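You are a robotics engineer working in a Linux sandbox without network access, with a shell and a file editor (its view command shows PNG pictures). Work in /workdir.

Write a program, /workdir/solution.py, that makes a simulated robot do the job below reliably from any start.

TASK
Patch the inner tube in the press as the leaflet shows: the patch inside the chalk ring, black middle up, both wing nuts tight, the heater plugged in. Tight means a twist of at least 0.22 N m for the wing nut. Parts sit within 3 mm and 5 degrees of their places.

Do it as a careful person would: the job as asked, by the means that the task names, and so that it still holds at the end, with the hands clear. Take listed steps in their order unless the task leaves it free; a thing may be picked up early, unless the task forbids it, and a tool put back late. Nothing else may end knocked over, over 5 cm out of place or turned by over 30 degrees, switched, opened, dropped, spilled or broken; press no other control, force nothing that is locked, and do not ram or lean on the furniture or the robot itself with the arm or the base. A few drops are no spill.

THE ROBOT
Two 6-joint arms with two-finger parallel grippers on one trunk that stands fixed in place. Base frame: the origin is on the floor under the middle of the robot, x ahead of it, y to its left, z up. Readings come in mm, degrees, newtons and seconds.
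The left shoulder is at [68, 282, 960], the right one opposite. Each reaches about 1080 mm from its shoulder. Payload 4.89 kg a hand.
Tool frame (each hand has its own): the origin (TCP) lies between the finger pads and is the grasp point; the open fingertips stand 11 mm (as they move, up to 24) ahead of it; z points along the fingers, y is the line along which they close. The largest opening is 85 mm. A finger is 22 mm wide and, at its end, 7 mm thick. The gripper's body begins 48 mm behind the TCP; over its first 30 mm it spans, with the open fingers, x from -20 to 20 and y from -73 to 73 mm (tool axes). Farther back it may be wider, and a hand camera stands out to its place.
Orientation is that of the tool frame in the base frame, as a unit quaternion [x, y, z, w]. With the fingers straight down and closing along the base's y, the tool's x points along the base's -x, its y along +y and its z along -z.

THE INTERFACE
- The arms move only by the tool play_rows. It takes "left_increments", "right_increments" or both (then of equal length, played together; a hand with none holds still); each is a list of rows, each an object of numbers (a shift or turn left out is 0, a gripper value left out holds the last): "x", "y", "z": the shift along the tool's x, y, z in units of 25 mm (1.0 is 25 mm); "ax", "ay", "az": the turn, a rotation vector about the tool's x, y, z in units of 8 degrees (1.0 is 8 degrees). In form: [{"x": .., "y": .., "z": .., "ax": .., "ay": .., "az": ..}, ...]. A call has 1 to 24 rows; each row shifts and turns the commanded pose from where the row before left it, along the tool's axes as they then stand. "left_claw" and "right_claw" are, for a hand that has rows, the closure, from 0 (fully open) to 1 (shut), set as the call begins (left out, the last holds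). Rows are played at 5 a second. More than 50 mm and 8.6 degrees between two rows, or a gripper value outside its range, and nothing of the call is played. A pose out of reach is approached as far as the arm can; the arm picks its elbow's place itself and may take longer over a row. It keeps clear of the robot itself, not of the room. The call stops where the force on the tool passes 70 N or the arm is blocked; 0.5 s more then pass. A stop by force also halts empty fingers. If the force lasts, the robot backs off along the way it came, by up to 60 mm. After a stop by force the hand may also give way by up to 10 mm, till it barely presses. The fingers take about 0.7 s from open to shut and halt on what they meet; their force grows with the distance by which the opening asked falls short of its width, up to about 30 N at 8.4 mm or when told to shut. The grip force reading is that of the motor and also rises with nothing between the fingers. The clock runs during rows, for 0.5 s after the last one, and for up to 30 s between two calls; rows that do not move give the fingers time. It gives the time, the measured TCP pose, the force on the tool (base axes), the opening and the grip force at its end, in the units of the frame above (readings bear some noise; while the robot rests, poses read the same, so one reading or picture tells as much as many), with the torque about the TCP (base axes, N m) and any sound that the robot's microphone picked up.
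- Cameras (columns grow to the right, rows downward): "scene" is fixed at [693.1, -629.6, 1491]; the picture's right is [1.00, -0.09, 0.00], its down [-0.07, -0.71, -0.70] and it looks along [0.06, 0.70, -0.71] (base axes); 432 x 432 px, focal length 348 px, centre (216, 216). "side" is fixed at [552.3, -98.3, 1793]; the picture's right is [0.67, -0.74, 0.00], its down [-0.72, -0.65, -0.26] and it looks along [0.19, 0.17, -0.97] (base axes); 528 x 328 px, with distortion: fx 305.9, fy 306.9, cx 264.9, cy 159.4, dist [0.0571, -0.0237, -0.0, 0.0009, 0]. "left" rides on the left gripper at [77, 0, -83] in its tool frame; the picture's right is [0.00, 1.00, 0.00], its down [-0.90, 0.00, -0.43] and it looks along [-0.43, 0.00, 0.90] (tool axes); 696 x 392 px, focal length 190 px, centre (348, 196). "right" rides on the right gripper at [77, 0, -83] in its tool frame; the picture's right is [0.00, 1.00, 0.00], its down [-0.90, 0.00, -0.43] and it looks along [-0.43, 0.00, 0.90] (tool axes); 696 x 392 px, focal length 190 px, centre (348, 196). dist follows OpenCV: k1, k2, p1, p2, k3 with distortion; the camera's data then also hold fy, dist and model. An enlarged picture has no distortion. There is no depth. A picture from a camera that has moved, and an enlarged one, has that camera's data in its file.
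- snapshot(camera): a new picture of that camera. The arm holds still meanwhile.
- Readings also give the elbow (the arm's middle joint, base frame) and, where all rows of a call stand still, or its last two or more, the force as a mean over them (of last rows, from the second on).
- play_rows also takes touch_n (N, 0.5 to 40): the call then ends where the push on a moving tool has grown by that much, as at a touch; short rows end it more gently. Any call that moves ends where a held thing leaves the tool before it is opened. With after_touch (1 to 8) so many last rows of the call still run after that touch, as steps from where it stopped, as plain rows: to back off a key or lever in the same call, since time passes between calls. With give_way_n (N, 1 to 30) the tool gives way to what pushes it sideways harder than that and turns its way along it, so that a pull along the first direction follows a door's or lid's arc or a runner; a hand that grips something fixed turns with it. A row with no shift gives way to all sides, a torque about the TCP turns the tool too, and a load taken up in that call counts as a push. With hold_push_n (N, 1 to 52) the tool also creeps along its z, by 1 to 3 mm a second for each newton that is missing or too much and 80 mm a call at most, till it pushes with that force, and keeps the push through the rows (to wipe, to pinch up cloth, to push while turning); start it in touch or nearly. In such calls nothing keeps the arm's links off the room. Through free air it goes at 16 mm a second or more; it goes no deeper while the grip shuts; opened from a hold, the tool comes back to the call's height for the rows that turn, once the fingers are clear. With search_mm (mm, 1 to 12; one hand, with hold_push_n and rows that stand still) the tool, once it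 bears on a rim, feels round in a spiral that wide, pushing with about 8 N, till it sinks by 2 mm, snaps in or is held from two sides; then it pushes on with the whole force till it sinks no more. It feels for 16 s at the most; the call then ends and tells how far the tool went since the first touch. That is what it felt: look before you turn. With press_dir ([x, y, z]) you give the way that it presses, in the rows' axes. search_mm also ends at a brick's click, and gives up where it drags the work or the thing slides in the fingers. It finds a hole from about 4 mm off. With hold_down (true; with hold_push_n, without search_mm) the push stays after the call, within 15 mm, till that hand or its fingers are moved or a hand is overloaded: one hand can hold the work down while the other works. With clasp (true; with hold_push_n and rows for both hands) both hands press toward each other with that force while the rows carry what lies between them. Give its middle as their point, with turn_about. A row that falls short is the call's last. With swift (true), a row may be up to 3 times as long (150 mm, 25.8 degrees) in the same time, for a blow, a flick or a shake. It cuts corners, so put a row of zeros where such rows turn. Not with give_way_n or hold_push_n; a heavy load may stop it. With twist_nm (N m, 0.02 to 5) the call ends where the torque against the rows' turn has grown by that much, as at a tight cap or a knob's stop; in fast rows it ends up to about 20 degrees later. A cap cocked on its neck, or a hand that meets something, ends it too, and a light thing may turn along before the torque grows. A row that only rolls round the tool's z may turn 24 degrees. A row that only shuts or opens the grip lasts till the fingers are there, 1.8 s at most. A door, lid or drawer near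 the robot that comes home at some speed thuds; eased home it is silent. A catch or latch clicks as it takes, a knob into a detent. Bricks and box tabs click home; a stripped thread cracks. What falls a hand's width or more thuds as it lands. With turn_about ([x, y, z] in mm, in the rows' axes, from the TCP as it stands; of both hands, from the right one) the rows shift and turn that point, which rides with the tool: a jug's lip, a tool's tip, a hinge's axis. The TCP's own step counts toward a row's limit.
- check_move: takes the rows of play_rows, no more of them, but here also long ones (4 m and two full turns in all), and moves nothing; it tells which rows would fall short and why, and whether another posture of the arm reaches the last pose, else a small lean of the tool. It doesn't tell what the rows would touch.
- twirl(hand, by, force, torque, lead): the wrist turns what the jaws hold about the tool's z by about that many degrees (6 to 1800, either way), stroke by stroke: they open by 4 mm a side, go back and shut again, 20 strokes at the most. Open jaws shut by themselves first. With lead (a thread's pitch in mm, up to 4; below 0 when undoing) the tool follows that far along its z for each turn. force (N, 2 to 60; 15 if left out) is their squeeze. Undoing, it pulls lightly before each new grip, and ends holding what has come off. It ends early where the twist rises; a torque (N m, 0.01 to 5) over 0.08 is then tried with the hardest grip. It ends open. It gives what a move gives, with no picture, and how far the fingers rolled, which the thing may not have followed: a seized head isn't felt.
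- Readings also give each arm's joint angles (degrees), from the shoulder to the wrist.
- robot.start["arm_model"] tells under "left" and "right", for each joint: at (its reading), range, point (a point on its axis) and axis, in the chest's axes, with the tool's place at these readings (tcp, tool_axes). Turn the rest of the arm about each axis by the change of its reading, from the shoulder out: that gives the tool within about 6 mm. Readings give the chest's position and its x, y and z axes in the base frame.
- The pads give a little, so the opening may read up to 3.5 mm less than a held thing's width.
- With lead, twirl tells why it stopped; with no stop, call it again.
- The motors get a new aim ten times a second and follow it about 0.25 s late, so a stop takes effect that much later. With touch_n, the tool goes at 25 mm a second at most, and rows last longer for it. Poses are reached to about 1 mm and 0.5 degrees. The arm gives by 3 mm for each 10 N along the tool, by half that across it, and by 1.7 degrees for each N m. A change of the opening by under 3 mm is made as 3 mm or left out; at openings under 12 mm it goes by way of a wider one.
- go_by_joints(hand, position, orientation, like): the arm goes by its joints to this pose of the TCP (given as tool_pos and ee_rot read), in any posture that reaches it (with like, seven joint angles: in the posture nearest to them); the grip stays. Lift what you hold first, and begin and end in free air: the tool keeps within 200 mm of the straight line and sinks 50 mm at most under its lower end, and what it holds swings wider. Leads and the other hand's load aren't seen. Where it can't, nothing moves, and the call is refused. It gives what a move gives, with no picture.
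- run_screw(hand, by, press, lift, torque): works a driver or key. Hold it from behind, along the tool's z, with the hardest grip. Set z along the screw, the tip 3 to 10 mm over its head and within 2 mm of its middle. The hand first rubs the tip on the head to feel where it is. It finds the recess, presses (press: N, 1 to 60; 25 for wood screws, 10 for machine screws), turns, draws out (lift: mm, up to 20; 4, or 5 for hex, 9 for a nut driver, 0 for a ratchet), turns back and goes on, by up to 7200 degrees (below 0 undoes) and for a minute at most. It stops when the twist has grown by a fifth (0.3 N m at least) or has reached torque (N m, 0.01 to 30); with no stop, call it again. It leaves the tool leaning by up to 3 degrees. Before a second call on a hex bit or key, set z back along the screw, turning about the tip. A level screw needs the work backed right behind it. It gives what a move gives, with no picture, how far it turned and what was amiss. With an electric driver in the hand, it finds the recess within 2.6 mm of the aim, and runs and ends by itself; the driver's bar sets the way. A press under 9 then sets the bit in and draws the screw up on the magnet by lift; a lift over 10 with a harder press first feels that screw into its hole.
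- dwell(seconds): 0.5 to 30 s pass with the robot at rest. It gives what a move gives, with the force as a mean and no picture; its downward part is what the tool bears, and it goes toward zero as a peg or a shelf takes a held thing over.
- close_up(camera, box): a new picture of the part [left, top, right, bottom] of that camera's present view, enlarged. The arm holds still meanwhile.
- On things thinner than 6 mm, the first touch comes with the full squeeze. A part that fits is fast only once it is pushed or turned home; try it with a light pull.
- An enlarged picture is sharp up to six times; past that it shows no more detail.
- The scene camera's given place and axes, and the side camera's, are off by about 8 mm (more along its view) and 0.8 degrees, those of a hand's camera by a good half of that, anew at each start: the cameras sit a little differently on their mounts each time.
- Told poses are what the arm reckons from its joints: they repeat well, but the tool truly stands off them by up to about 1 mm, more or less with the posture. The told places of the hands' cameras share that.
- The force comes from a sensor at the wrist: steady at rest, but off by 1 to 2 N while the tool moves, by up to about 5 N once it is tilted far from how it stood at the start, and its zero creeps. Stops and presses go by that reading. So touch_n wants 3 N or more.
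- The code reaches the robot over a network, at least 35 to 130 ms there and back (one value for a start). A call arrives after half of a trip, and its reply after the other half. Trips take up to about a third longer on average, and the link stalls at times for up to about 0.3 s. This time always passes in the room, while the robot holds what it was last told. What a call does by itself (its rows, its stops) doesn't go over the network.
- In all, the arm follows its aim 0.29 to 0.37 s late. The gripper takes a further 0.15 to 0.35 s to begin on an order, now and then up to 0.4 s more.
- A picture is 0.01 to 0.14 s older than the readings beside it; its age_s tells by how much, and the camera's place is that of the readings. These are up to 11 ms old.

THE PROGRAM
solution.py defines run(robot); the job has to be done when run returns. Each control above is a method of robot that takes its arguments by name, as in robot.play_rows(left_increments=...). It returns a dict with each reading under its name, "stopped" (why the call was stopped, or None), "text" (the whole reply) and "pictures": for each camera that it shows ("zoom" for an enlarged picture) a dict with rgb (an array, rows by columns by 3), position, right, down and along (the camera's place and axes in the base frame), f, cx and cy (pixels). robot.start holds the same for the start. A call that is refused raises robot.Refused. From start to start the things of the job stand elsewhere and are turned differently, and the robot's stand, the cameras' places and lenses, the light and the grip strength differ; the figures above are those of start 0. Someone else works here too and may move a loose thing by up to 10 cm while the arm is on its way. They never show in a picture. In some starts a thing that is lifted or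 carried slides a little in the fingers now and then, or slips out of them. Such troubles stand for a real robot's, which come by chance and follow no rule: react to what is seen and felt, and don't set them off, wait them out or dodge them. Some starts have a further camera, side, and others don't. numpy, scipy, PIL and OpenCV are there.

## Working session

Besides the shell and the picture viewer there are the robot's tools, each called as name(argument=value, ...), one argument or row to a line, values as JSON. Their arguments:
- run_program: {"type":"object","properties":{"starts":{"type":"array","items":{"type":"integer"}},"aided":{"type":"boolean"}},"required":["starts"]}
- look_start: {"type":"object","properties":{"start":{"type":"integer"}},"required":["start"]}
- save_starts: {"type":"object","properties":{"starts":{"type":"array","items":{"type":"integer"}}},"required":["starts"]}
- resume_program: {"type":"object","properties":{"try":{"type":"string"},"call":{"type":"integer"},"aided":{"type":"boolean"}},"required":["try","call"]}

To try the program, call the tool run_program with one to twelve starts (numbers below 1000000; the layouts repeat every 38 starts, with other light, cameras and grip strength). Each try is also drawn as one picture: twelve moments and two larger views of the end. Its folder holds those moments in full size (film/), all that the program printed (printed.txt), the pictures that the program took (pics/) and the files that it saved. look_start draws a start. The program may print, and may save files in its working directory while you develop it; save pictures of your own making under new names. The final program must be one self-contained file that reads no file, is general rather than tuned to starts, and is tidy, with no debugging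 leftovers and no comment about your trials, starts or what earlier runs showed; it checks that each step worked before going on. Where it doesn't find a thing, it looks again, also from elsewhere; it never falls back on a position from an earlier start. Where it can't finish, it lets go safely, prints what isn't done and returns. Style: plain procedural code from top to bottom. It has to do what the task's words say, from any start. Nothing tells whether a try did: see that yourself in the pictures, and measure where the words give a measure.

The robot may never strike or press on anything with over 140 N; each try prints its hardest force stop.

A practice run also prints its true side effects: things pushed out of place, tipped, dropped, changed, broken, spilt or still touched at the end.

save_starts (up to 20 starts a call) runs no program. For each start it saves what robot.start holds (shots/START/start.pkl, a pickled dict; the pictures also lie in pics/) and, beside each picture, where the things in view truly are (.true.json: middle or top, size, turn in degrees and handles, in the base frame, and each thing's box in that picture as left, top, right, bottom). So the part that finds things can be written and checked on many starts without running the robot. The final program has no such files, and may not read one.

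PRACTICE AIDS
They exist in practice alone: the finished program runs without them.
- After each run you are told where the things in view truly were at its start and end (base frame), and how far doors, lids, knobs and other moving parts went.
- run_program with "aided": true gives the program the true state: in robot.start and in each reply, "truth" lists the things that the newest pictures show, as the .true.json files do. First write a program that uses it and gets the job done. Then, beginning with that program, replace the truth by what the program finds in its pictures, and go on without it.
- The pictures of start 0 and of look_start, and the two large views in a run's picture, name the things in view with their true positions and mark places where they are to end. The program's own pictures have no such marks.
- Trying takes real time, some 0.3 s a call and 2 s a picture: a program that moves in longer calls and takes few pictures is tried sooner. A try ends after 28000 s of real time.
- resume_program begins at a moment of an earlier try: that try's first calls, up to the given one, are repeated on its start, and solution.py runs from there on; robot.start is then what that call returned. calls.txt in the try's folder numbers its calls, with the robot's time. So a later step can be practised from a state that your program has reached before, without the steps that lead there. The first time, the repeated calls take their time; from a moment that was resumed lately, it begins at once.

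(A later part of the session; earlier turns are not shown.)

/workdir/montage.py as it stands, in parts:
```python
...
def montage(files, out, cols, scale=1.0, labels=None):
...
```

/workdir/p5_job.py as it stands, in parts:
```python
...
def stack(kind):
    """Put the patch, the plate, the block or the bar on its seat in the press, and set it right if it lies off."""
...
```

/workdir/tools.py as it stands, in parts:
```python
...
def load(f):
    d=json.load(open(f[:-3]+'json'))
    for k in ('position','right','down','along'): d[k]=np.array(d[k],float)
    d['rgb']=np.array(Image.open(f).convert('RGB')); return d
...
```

run_program(
  starts=[268,269,270,271,272,273,274,275,276,277,278,279],
)

```text
start 268: the program ran to its end; ended at 799 s after 462 calls; force stops 0; side effects: none; picture: runs/139_start268/film.png
truly, at the start (base frame, mm): rubber patch middle [694.0, 38.0, 761.0], turned -85.0 degrees; round mould plate middle [623.0, 113.0, 744.0], turned -77.0 degrees; heater block middle [754.0, 178.0, 762.0], turned 77.0 degrees; clamp bar middle [699.0, -301.0, 745.0], turned 98.0 degrees; wing nut middle [684.0, -218.0, 750.0], turned -62.0 degrees; wing nut middle [757.0, -408.0, 750.0], turned -103.0 degrees; heater plug middle [946.0, -260.0, 749.0], turned 93.0 degrees; blue lead middle [679.0, 361.0, 743.0]; blue plug middle [776.0, 338.0, 746.0], turned -90.0 degrees; patch rest middle [694.0, 38.0, 750.0], turned -85.0 degrees; blue plug middle [776.0, 384.0, 746.0], turned -90.0 degrees; orange lead middle [679.0, 459.0, 743.0]; orange plug middle [776.0, 436.0, 746.0], turned -90.0 degrees; orange plug middle [776.0, 482.0, 746.0], turned -90.0 degrees
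truly, at the end (base frame, mm): rubber patch middle [791.0, -165.0, 781.0], turned -105.0 degrees; round mould plate middle [792.0, -166.0, 787.0], turned -104.0 degrees; heater block middle [790.0, -165.0, 813.0], turned 89.0 degrees; clamp bar middle [790.0, -165.0, 822.0], turned 90.0 degrees; wing nut middle [844.0, -165.0, 837.0], turned 162.0 degrees; wing nut middle [736.0, -165.0, 837.0], turned 158.0 degrees; heater plug middle [790.0, -165.0, 848.0], turned 0.0 degrees; orange lead middle [679.0, 459.0, 743.0]; blue lead middle [679.0, 361.0, 743.0]; orange plug middle [776.0, 436.0, 746.0], turned -90.0 degrees; orange plug middle [776.0, 482.0, 746.0], turned -90.0 degrees

start 269: the program ran to its end; ended at 880 s after 478 calls; force stops 0; side effects: none; picture: runs/139_start269/film.png
truly, at the start (base frame, mm): rubber patch middle [722.0, 3.0, 761.0], turned -110.0 degrees; round mould plate middle [855.0, 58.0, 744.0], turned -97.0 degrees; heater block middle [796.0, 197.0, 762.0], turned 88.0 degrees; clamp bar middle [813.0, -342.0, 745.0], turned -108.0 degrees; wing nut middle [685.0, -134.0, 750.0], turned 133.0 degrees; wing nut middle [747.0, -84.0, 750.0], turned 46.0 degrees; heater plug middle [938.0, -246.0, 749.0], turned 84.0 degrees; patch rest middle [722.0, 3.0, 750.0], turned -110.0 degrees
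truly, at the end (base frame, mm): rubber patch middle [840.0, -115.0, 781.0], turned -130.0 degrees; round mould plate middle [840.0, -114.0, 787.0], turned -66.0 degrees; heater block middle [841.0, -115.0, 813.0], turned 90.0 degrees; clamp bar middle [840.0, -115.0, 822.0], turned -90.0 degrees; wing nut middle [894.0, -115.0, 837.0], turned 158.0 degrees; wing nut middle [786.0, -115.0, 837.0], turned -19.0 degrees; heater plug middle [840.0, -114.0, 848.0], turned 0.0 degrees; blue lead middle [729.0, 411.0, 743.0]; orange lead middle [729.0, 509.0, 743.0]

start 270: the program ran to its end; ended at 736 s after 419 calls; force stops 0; side effects: none; picture: runs/139_start270/film.png
truly, at the start (base frame, mm): rubber patch middle [540.0, 226.0, 761.0], turned -110.0 degrees; round mould plate middle [695.0, 287.0, 744.0], turned -24.0 degrees; heater block middle [658.0, 412.0, 762.0], turned 66.0 degrees; clamp bar middle [577.0, -214.0, 745.0], turned 62.0 degrees; wing nut middle [562.0, 43.0, 750.0], turned 95.0 degrees; wing nut middle [505.0, 40.0, 750.0], turned 95.0 degrees; heater plug middle [777.0, -107.0, 749.0], turned 85.0 degrees; patch rest middle [540.0, 226.0, 750.0], turned -110.0 degrees; blue lead middle [579.0, 561.0, 743.0]; blue plug middle [676.0, 538.0, 746.0], turned -90.0 degrees; blue plug middle [676.0, 584.0, 746.0], turned -90.0 degrees; orange lead middle [579.0, 659.0, 743.0]; heater lead middle [864.0, -103.0, 744.0]; orange plug middle [676.0, 636.0, 746.0], turned -90.0 degrees
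truly, at the end (base frame, mm): rubber patch middle [690.0, 35.0, 781.0], turned -148.0 degrees; round mould plate middle [690.0, 34.0, 787.0], turned 10.0 degrees; heater block middle [691.0, 35.0, 813.0], turned 90.0 degrees; clamp bar middle [690.0, 35.0, 822.0], turned 90.0 degrees; wing nut middle [636.0, 35.0, 837.0], turned 170.0 degrees; wing nut middle [744.0, 35.0, 837.0], turned -27.0 degrees; heater plug middle [690.0, 35.0, 848.0], turned 0.0 degrees; blue lead middle [579.0, 561.0, 743.0]; blue plug middle [676.0, 538.0, 746.0], turned -90.0 degrees; patch rest middle [540.0, 226.0, 750.0], turned -110.0 degrees; orange lead middle [579.0, 659.0, 743.0]; blue plug middle [676.0, 584.0, 746.0], turned -90.0 degrees; orange plug middle [676.0, 636.0, 746.0], turned -90.0 degrees

start 271: the program ran to its end; ended at 837 s after 475 calls; force stops 0; side effects: none; picture: runs/139_start271/film.png
truly, at the start (base frame, mm): rubber patch middle [605.0, -70.0, 761.0], turned -121.0 degrees; round mould plate middle [637.0, -12.0, 744.0], turned -83.0 degrees; heater block middle [673.0, 134.0, 762.0], turned -120.0 degrees; clamp bar middle [643.0, -425.0, 745.0], turned 42.0 degrees; wing nut middle [589.0, -143.0, 750.0], turned 162.0 degrees; wing nut middle [543.0, -236.0, 750.0], turned 112.0 degrees; heater plug middle [891.0, -308.0, 749.0], turned 93.0 degrees; patch rest middle [605.0, -70.0, 750.0], turned -121.0 degrees; blue lead middle [629.0, 361.0, 743.0]
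truly, at the end (base frame, mm): rubber patch middle [740.0, -164.0, 781.0], turned -142.0 degrees; round mould plate middle [740.0, -165.0, 787.0], turned -100.0 degrees; heater block middle [741.0, -165.0, 813.0], turned -91.0 degrees; clamp bar middle [740.0, -165.0, 822.0], turned 90.0 degrees; wing nut middle [686.0, -165.0, 837.0], turned 125.0 degrees; wing nut middle [794.0, -165.0, 837.0], turned 130.0 degrees; heater plug middle [740.0, -165.0, 848.0], turned 0.0 degrees; orange lead middle [629.0, 459.0, 743.0]; blue lead middle [629.0, 361.0, 743.0]; orange plug middle [726.0, 436.0, 746.0], turned -90.0 degrees; orange plug middle [726.0, 482.0, 746.0], turned -90.0 degrees; blue plug middle [726.0, 384.0, 746.0], turned -90.0 degrees; purple plug middle [726.0, 534.0, 746.0], turned -90.0 degrees; blue plug middle [726.0, 338.0, 746.0], turned -90.0 degrees

start 272: the program ran to its end; ended at 773 s after 458 calls; force stops 0; side effects: none; picture: runs/139_start272/film.png
truly, at the start (base frame, mm): rubber patch middle [668.0, 50.0, 761.0], turned -97.0 degrees; round mould plate middle [707.0, 195.0, 744.0], turned 11.0 degrees; heater block middle [700.0, 332.0, 762.0], turned -145.0 degrees; clamp bar middle [735.0, -357.0, 745.0], turned -76.0 degrees; wing nut middle [663.0, -89.0, 750.0], turned -24.0 degrees; wing nut middle [756.0, -195.0, 750.0], turned 76.0 degrees; heater plug middle [995.0, -151.0, 749.0], turned 83.0 degrees; blue lead middle [729.0, 461.0, 743.0]; blue plug middle [826.0, 438.0, 746.0], turned -90.0 degrees; orange lead middle [729.0, 559.0, 743.0]; patch rest middle [668.0, 50.0, 750.0], turned -97.0 degrees; blue plug middle [826.0, 484.0, 746.0], turned -90.0 degrees; orange plug middle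 [826.0, 536.0, 746.0], turned -90.0 degrees
truly, at the end (base frame, mm): rubber patch middle [839.0, -65.0, 781.0], turned -118.0 degrees; round mould plate middle [840.0, -65.0, 787.0], turned -28.0 degrees; heater block middle [841.0, -65.0, 813.0], turned -91.0 degrees; clamp bar middle [841.0, -65.0, 822.0], turned -90.0 degrees; wing nut middle [894.0, -65.0, 837.0], turned -50.0 degrees; wing nut middle [786.0, -65.0, 837.0], turned -26.0 degrees; heater plug middle [840.0, -65.0, 848.0], turned -1.0 degrees; blue lead middle [729.0, 461.0, 743.0]; orange lead middle [729.0, 559.0, 743.0]

start 273: the program ran to its end; ended at 765 s after 420 calls; force stops 0; side effects: none; picture: runs/139_start273/film.png
truly, at the start (base frame, mm): rubber patch middle [704.0, 69.0, 761.0], turned -75.0 degrees; round mould plate middle [747.0, 160.0, 744.0], turned -103.0 degrees; heater block middle [720.0, 286.0, 762.0], turned 92.0 degrees; clamp bar middle [641.0, -329.0, 745.0], turned 165.0 degrees; wing nut middle [738.0, -227.0, 750.0], turned 5.0 degrees; wing nut middle [636.0, 21.0, 750.0], turned 66.0 degrees; heater plug middle [918.0, -200.0, 749.0], turned 94.0 degrees; blue lead middle [679.0, 461.0, 743.0]; patch rest middle [704.0, 69.0, 750.0], turned -75.0 degrees; blue plug middle [776.0, 438.0, 746.0], turned -90.0 degrees; blue plug middle [776.0, 484.0, 746.0], turned -90.0 degrees; orange lead middle [679.0, 559.0, 743.0]; orange plug middle [776.0, 536.0, 746.0], turned -90.0 degrees
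truly, at the end (base frame, mm): rubber patch middle [791.0, -65.0, 781.0], turned -101.0 degrees; round mould plate middle [790.0, -65.0, 787.0], turned -116.0 degrees; heater block middle [791.0, -65.0, 813.0], turned 90.0 degrees; clamp bar middle [791.0, -66.0, 822.0], turned 90.0 degrees; wing nut middle [844.0, -65.0, 837.0], turned -32.0 degrees; wing nut middle [736.0, -65.0, 837.0], turned -9.0 degrees; heater plug middle [791.0, -66.0, 848.0], turned 0.0 degrees; blue lead middle [679.0, 461.0, 743.0]; orange lead middle [679.0, 559.0, 743.0]; blue plug middle [776.0, 438.0, 746.0], turned -90.0 degrees; blue plug middle [776.0, 484.0, 746.0], turned -90.0 degrees

start 274: the program ran to its end; ended at 748 s after 418 calls; force stops 0; side effects: none; picture: runs/139_start274/film.png
truly, at the start (base frame, mm): rubber patch middle [744.0, 83.0, 761.0], turned -102.0 degrees; round mould plate middle [724.0, -36.0, 744.0], turned 0.0 degrees; heater block middle [704.0, 225.0, 762.0], turned 29.0 degrees; clamp bar middle [777.0, -325.0, 745.0], turned 96.0 degrees; wing nut middle [915.0, -243.0, 750.0], turned -136.0 degrees; wing nut middle [772.0, -386.0, 750.0], turned -45.0 degrees; heater plug middle [989.0, -214.0, 749.0], turned 82.0 degrees; blue lead middle [729.0, 461.0, 743.0]; blue plug middle [826.0, 438.0, 746.0], turned -90.0 degrees; blue plug middle [826.0, 484.0, 746.0], turned -90.0 degrees; patch rest middle [744.0, 83.0, 750.0], turned -102.0 degrees; orange lead middle [729.0, 559.0, 743.0]; orange plug middle [826.0, 536.0, 746.0], turned -90.0 degrees; orange plug middle [826.0, 582.0, 746.0], turned -90.0 degrees
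truly, at the end (base frame, mm): rubber patch middle [840.0, -65.0, 781.0], turned -124.0 degrees; round mould plate middle [840.0, -65.0, 787.0], turned -27.0 degrees; heater block middle [841.0, -65.0, 813.0], turned 90.0 degrees; clamp bar middle [840.0, -65.0, 822.0], turned 90.0 degrees; wing nut middle [786.0, -65.0, 837.0], turned 167.0 degrees; wing nut middle [894.0, -65.0, 837.0], turned -25.0 degrees; heater plug middle [840.0, -65.0, 849.0], turned 0.0 degrees; blue lead middle [729.0, 461.0, 743.0]; orange lead middle [729.0, 559.0, 743.0]

start 275: the program ran to its end; ended at 823 s after 450 calls; force stops 0; side effects: none; picture: runs/139_start275/film.png
truly, at the start (base frame, mm): rubber patch middle [613.0, 39.0, 761.0], turned -117.0 degrees; round mould plate middle [638.0, -78.0, 744.0], turned -4.0 degrees; heater block middle [668.0, 202.0, 762.0], turned 168.0 degrees; clamp bar middle [737.0, -324.0, 745.0], turned 155.0 degrees; wing nut middle [563.0, -114.0, 750.0], turned -161.0 degrees; wing nut middle [625.0, -278.0, 750.0], turned -158.0 degrees; heater plug middle [860.0, -193.0, 749.0], turned 90.0 degrees; patch rest middle [613.0, 39.0, 750.0], turned -117.0 degrees
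truly, at the end (base frame, mm): rubber patch middle [740.0, -65.0, 781.0], turned -139.0 degrees; round mould plate middle [740.0, -65.0, 787.0], turned -11.0 degrees; heater block middle [740.0, -64.0, 813.0], turned 90.0 degrees; clamp bar middle [740.0, -65.0, 822.0], turned 90.0 degrees; wing nut middle [686.0, -65.0, 837.0], turned 162.0 degrees; wing nut middle [794.0, -65.0, 837.0], turned 155.0 degrees; heater plug middle [740.0, -64.0, 848.0], turned 0.0 degrees; blue lead middle [629.0, 461.0, 743.0]; orange lead middle [629.0, 559.0, 743.0]; blue plug middle [726.0, 438.0, 746.0], turned -90.0 degrees; blue plug middle [726.0, 484.0, 746.0], turned -90.0 degrees; orange plug middle [726.0, 536.0, 746.0], turned -90.0 degrees; orange plug middle [726.0, 582.0, 746.0], turned -90.0 degrees

start 276: the program ran to its end; ended at 776 s after 431 calls; force stops 0; side effects: none; picture: runs/139_start276/film.png
truly, at the start (base frame, mm): rubber patch middle [675.0, 52.0, 761.0], turned -99.0 degrees; round mould plate middle [696.0, 260.0, 744.0], turned 14.0 degrees; heater block middle [696.0, 367.0, 762.0], turned 68.0 degrees; clamp bar middle [779.0, -171.0, 745.0], turned 51.0 degrees; wing nut middle [745.0, 171.0, 750.0], turned -79.0 degrees; wing nut middle [761.0, -66.0, 750.0], turned -168.0 degrees; heater plug middle [967.0, -79.0, 749.0], turned 88.0 degrees; patch rest middle [675.0, 52.0, 750.0], turned -99.0 degrees; blue lead middle [729.0, 561.0, 743.0]; blue plug middle [826.0, 538.0, 746.0], turned -90.0 degrees
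truly, at the end (base frame, mm): rubber patch middle [841.0, 35.0, 781.0], turned -120.0 degrees; round mould plate middle [841.0, 35.0, 787.0], turned 19.0 degrees; heater block middle [840.0, 35.0, 813.0], turned 90.0 degrees; clamp bar middle [841.0, 35.0, 822.0], turned 90.0 degrees; wing nut middle [894.0, 35.0, 837.0], turned -10.0 degrees; wing nut middle [786.0, 35.0, 837.0], turned 153.0 degrees; heater plug middle [840.0, 35.0, 848.0], turned -1.0 degrees; blue lead middle [729.0, 561.0, 743.0]

start 277: the program ran to its end; ended at 772 s after 437 calls; force stops 0; side effects: none; picture: runs/139_start277/film.png
truly, at the start (base frame, mm): rubber patch middle [636.0, -28.0, 761.0], turned -125.0 degrees; round mould plate middle [667.0, -165.0, 744.0], turned -105.0 degrees; heater block middle [690.0, 125.0, 762.0], turned 47.0 degrees; clamp bar middle [687.0, -411.0, 745.0], turned -106.0 degrees; wing nut middle [606.0, -295.0, 750.0], turned 124.0 degrees; wing nut middle [731.0, -313.0, 750.0], turned 75.0 degrees; heater plug middle [953.0, -287.0, 749.0], turned 84.0 degrees; patch rest middle [636.0, -28.0, 750.0], turned -125.0 degrees; blue lead middle [679.0, 361.0, 743.0]
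truly, at the end (base frame, mm): rubber patch middle [790.0, -165.0, 781.0], turned -148.0 degrees; round mould plate middle [791.0, -166.0, 787.0], turned -117.0 degrees; heater block middle [790.0, -166.0, 813.0], turned 90.0 degrees; clamp bar middle [790.0, -164.0, 822.0], turned -90.0 degrees; wing nut middle [844.0, -165.0, 837.0], turned 155.0 degrees; wing nut middle [736.0, -165.0, 837.0], turned 165.0 degrees; heater plug middle [790.0, -166.0, 849.0], turned 0.0 degrees; orange lead middle [679.0, 459.0, 743.0]; blue lead middle [679.0, 361.0, 743.0]; orange plug middle [776.0, 436.0, 746.0], turned -90.0 degrees; orange plug middle [776.0, 482.0, 746.0], turned -90.0 degrees

start 278: the program ran to its end; ended at 796 s after 451 calls; force stops 0; side effects: none; picture: runs/139_start278/film.png
truly, at the start (base frame, mm): rubber patch middle [587.0, 41.0, 761.0], turned -109.0 degrees; round mould plate middle [584.0, -68.0, 744.0], turned -41.0 degrees; heater block middle [674.0, 148.0, 762.0], turned 173.0 degrees; clamp bar middle [749.0, -343.0, 745.0], turned -172.0 degrees; wing nut middle [606.0, -224.0, 750.0], turned 152.0 degrees; wing nut middle [611.0, -287.0, 750.0], turned -64.0 degrees; heater plug middle [863.0, -219.0, 749.0], turned 89.0 degrees; patch rest middle [587.0, 41.0, 750.0], turned -109.0 degrees; heater lead middle [939.0, -243.0, 744.0]
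truly, at the end (base frame, mm): rubber patch middle [741.0, -116.0, 781.0], turned -146.0 degrees; round mould plate middle [741.0, -115.0, 787.0], turned -66.0 degrees; heater block middle [740.0, -115.0, 813.0], turned 90.0 degrees; clamp bar middle [739.0, -114.0, 822.0], turned -90.0 degrees; wing nut middle [686.0, -115.0, 837.0], turned 168.0 degrees; wing nut middle [794.0, -115.0, 837.0], turned -23.0 degrees; heater plug middle [740.0, -116.0, 848.0], turned 0.0 degrees; blue lead middle [629.0, 411.0, 743.0]; orange lead middle [629.0, 509.0, 743.0]; blue plug middle [726.0, 434.0, 746.0], turned -90.0 degrees; orange plug middle [726.0, 486.0, 746.0], turned -90.0 degrees; blue plug middle [726.0, 388.0, 746.0], turned -90.0 degrees; orange plug middle [726.0, 532.0, 746.0], turned -90.0 degrees; purple plug middle [726.0, 584.0, 746.0], turned -90.0 degrees

start 279: the program ran to its end; ended at 772 s after 454 calls; force stops 0; side effects: none; picture: runs/139_start279/film.png
truly, at the start (base frame, mm): rubber patch middle [709.0, 95.0, 761.0], turned -86.0 degrees; round mould plate middle [706.0, -82.0, 744.0], turned 157.0 degrees; heater block middle [759.0, 266.0, 762.0], turned -137.0 degrees; clamp bar middle [763.0, -337.0, 745.0], turned -61.0 degrees; wing nut middle [698.0, -219.0, 750.0], turned 22.0 degrees; wing nut middle [764.0, -222.0, 750.0], turned 144.0 degrees; heater plug middle [974.0, -171.0, 749.0], turned 83.0 degrees; patch rest middle [709.0, 95.0, 750.0], turned -86.0 degrees; blue lead middle [729.0, 461.0, 743.0]; blue plug middle [826.0, 438.0, 746.0], turned -90.0 degrees; blue plug middle [826.0, 484.0, 746.0], turned -90.0 degrees; orange lead middle [729.0, 559.0, 743.0]
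truly, at the end (base frame, mm): rubber patch middle [840.0, -65.0, 781.0], turned -109.0 degrees; round mould plate middle [841.0, -64.0, 787.0], turned 133.0 degrees; heater block middle [841.0, -65.0, 813.0], turned -90.0 degrees; clamp bar middle [841.0, -65.0, 822.0], turned -91.0 degrees; wing nut middle [894.0, -65.0, 837.0], turned -26.0 degrees; wing nut middle [786.0, -65.0, 837.0], turned 162.0 degrees; heater plug middle [841.0, -65.0, 848.0], turned 0.0 degrees; blue lead middle [729.0, 461.0, 743.0]; orange lead middle [729.0, 559.0, 743.0]
```

```bash
cd /workdir && wc -c runs/139_*/printed.txt; ls *.py | tr '\n' ' '; echo; cat slips.py; cat montage.py; head -40 runs/139_start268/calls.txt; ls runs/139_start268/pics | head -40; cat e12.py
```

```text
0 runs/139_start268/printed.txt
0 runs/139_start269/printed.txt
0 runs/139_start270/printed.txt
0 runs/139_start271/printed.txt
0 runs/139_start272/printed.txt
0 runs/139_start273/printed.txt
0 runs/139_start274/printed.txt
0 runs/139_start275/printed.txt
0 runs/139_start276/printed.txt
0 runs/139_start277/printed.txt
0 runs/139_start278/printed.txt
0 runs/139_start279/printed.txt
0 total
_e.py _exp.py ba0.py base.py chk.py dev.py e1.py e10.py e11.py e12.py e2.py e3.py e4.py e5.py e6.py e7.py e8.py e9.py ed.py exp.py final_v10.py final_v11.py final_v12.py final_v13.py final_v7.py final_v8.py final_v9.py lint.py mkmulti.py montage.py p1_core.py p2_press.py p3_parts.py p4_fetch.py p5_job.py psum.py rv.py slips.py solution.py t_214.py t_all.py t_bias.py t_bias2.py t_cal.py t_cal2.py t_cal3.py t_corner.py t_corner2.py t_dim.py t_fb.py t_fit.py t_fit2.py t_grasp.py t_held.py t_hid.py t_hid2.py t_hid3.py t_lay.py t_lvl.py t_lvl2.py t_map.py t_orange.py t_patch.py t_plate.py t_plate2.py t_rad.py t_raised.py t_replay.py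 t_state.py t_sv.py t_sv2.py t_tube.py tools.py x_corner.py x_drop.py x_drop10.py x_drop11.py x_drop12.py x_drop13.py x_drop2.py x_drop3.py x_drop4.py x_drop5.py x_drop6.py x_drop7.py x_drop8.py x_drop9.py x_flip.py x_h.py x_n.py x_w.py 
import glob,re,numpy as np
rows=[]
def nums(l):
    m=re.findall(r'\[([^\]]*)\]',l)
    return np.array(list(map(float,m[0].split()))) if m else None
for f in sorted(glob.glob('runs/*/log.txt')):
    n=int(f.split('/')[1][:3])
    if n<45: continue
    ring=None;kind=None;hover=None;t0=None
    for l in open(f):
        w=l.split()
        if len(w)<4 or not w[1].startswith('#'): continue
        if w[2]=='calibrate':
            m=[x for x in re.findall(r'\[([^\]]*)\]',l) if len(x.split())==10]
            if m: ring=np.array(list(map(float,m[0].split()[6:9])))
        elif w[2]=='hover': kind=w[3]; hover=nums(l)
        elif w[2]=='gripped': t0=float(w[0])
        elif w[2]=='stopped' and 'left the tool' in l and ring is not None and hover is not None and nums(l) is not None:
            p=nums(l)
            rows.append((kind,f.split('/')[1],(p-ring).round(),round(np.linalg.norm((p-hover)[:2])),round(p[2]-hover[2]),float(w[0])-t0))
for k in ('patch','plate','block','bar','nut','plug'):
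    r=[x for x in rows if x[0]==k]
    print(k,len(r),' | '.join('%d,%d,%d d%d %s'%(*x[2],x[3],x[1][:3]) for x in sorted(r,key=lambda x:np.hypot(*x[2][:2]))[:10]))
    print('   moved',sorted(x[3] for x in r),'time',sorted(int(x[5]) for x in r))
import sys, numpy as np
from PIL import Image, ImageDraw
def montage(files, out, cols, scale=1.0, labels=None):
    ims=[Image.open(f).convert('RGB') if isinstance(f,str) else Image.fromarray(f) for f in files]
    w=int(max(i.width for i in ims)*scale); h=int(max(i.height for i in ims)*scale)
    rows=(len(ims)+cols-1)//cols
    M=Image.new('RGB',(w*cols,h*rows))
    for k,i in enumerate(ims):
        i=i.resize((int(i.width*scale),int(i.height*scale)),Image.LANCZOS)
        d=ImageDraw.Draw(i); d.text((3,3),str(labels[k]) if labels else str(k),fill=(255,255,0))
        M.paste(i,((k%cols)*w,(k//cols)*h))
    M.save(out)
1 2.1 s play_rows
2 2.2 s close_up
3 4.0 s play_rows
4 4.1 s close_up
5 6.5 s play_rows
6 9.2 s play_rows
7 9.3 s close_up
8 12.9 s play_rows
9 13.0 s close_up
10 17.2 s play_rows
11 17.3 s close_up
12 20.1 s play_rows
13 20.2 s close_up
14 24.4 s play_rows
15 24.5 s close_up
16 27.6 s play_rows
17 31.7 s play_rows
18 31.8 s close_up
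19 35.4 s play_rows
20 35.5 s close_up
21 39.7 s play_rows
22 39.8 s close_up
23 42.6 s play_rows
24 42.7 s close_up
25 46.9 s play_rows
26 47.0 s close_up
27 51.5 s play_rows
28 53.8 s play_rows
29 53.9 s close_up
30 55.9 s play_rows
31 59.2 s play_rows
32 59.3 s close_up
33 62.9 s play_rows
34 66.6 s play_rows
35 66.8 s close_up
36 70.3 s play_rows
37 70.5 s close_up
38 71.5 s play_rows
39 72.4 s play_rows
40 73.3 s play_rows
000_left.json
000_left.png
000_right.json
000_right.png
000_scene.json
000_scene.png
000_side.json
000_side.png
002_zoom.json
002_zoom.png
004_zoom.json
004_zoom.png
008_zoom.json
008_zoom.png
011_zoom.json
011_zoom.png
013_zoom.json
013_zoom.png
016_zoom.json
016_zoom.png
018_zoom.json
018_zoom.png
022_zoom.json
022_zoom.png
025_zoom.json
025_zoom.png
027_zoom.json
027_zoom.png
030_zoom.json
030_zoom.png
032_zoom.json
032_zoom.png
036_zoom.json
036_zoom.png
040_zoom.json
040_zoom.png
044_zoom.json
044_zoom.png
046_zoom.json
046_zoom.png
def run(robot):
    rebegin(robot)
    state['ring']=vec(740,35,779.9); state['press']={h:(state['ring'],0.0) for h in HANDS}
    def nuts(): return sorted((t['centre'],t.get('yaw')) for t in call('snapshot',camera='right')['truth'] if 'wing nut' in t['name'])
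    for end,w in ((-1,104),(1,150)):
        nut=dict(hand='right',end=end,wings=w,height=BAR_TOP+0.5,turned=2200.0)
        wind_back(nut); note('before',nuts())
        note('tight',tighten(nut,15)); leave(nut); note('after',nuts())
```

View /workdir/runs/139_start269/film.png

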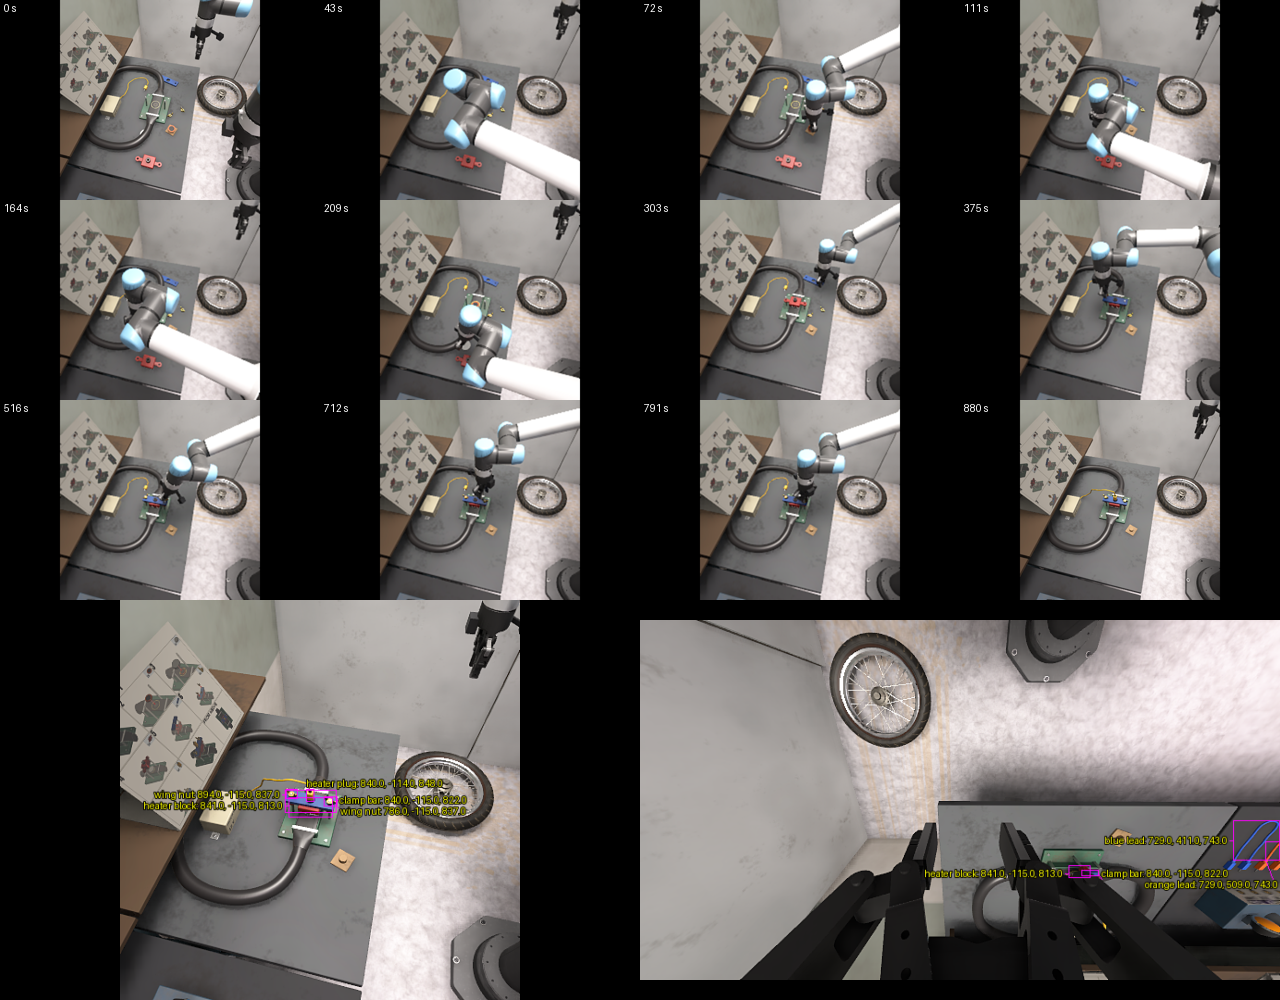

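```bash
cd /workdir && cat runs/139_start268/pics/044_zoom.json; echo; cat runs/139_*/calls.txt | awk '{$1="";$2="";$3="";print}' | sort | uniq -c; ls runs/139_start268; cat > faces.py <<'EOF'
import glob,json,sys,os,numpy as np,cv2
from PIL import Image
from montage import montage
run=sys.argv[1]; rings=dict((a.split(':')[0],np.array([*map(float,a.split(':')[1].split(',')),783.])) for a in sys.argv[2:])
ims=[];lab=[]
for s,r in rings.items():
    best=None
    for f in sorted(glob.glob(f'runs/{run}_start{s}/pics/*_zoom.png'),key=lambda f:int(os.path.basename(f).split('_')[0])):
        c=json.load(open(f[:-3]+'json')); im=np.array(Image.open(f).convert('RGB'))
        A=np.stack([c['right'],c['down'],c['along']],1)
        g=np.arange(-35,35.1,.3); P=r+np.stack(np.broadcast_arrays(g[:,None],g[None,:],0),-1)
        L=(P-c['position'])@A; px=(np.array([c['cx'],c['cy']])+c['f']*L[...,:2]/L[...,2:]).astype(np.float32)
        t=cv2.remap(im,px[...,0],px[...,1],cv2.INTER_LINEAR).astype(float)
        o=((t[...,0]>1.35*t[...,1])&(t[...,1]>1.25*t[...,2])&(t[...,0]>90)).mean()
        if o>0.09: best=(t.astype(np.uint8),os.path.basename(f)[:3])
    if best: ims.append(best[0]); lab.append(s+' #'+best[1])
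montage(ims,'m2.png',6,0.9,lab)
EOF
python3 faces.py 139 268:790,-165 269:840,-115 270:690,35 271:740,-165 272:840,-65 273:790,-65 274:840,-65 275:740,-65 276:840,35 277:790,-165 278:740,-115 279:840,-65
```

```text
{"position": [617.4, 38.7, 991.9], "right": [-0.0007, 1.0, -0.0011], "down": [0.9027, 0.0011, 0.4303], "along": [0.4303, -0.0007, -0.9027], "f": 349.9, "cx": 341.5, "cy": 280.9, "age_s": 0.047}
    526    close_up
   4827    play_rows
calls.txt
film
film.png
pics
printed.txt
solution.py
```

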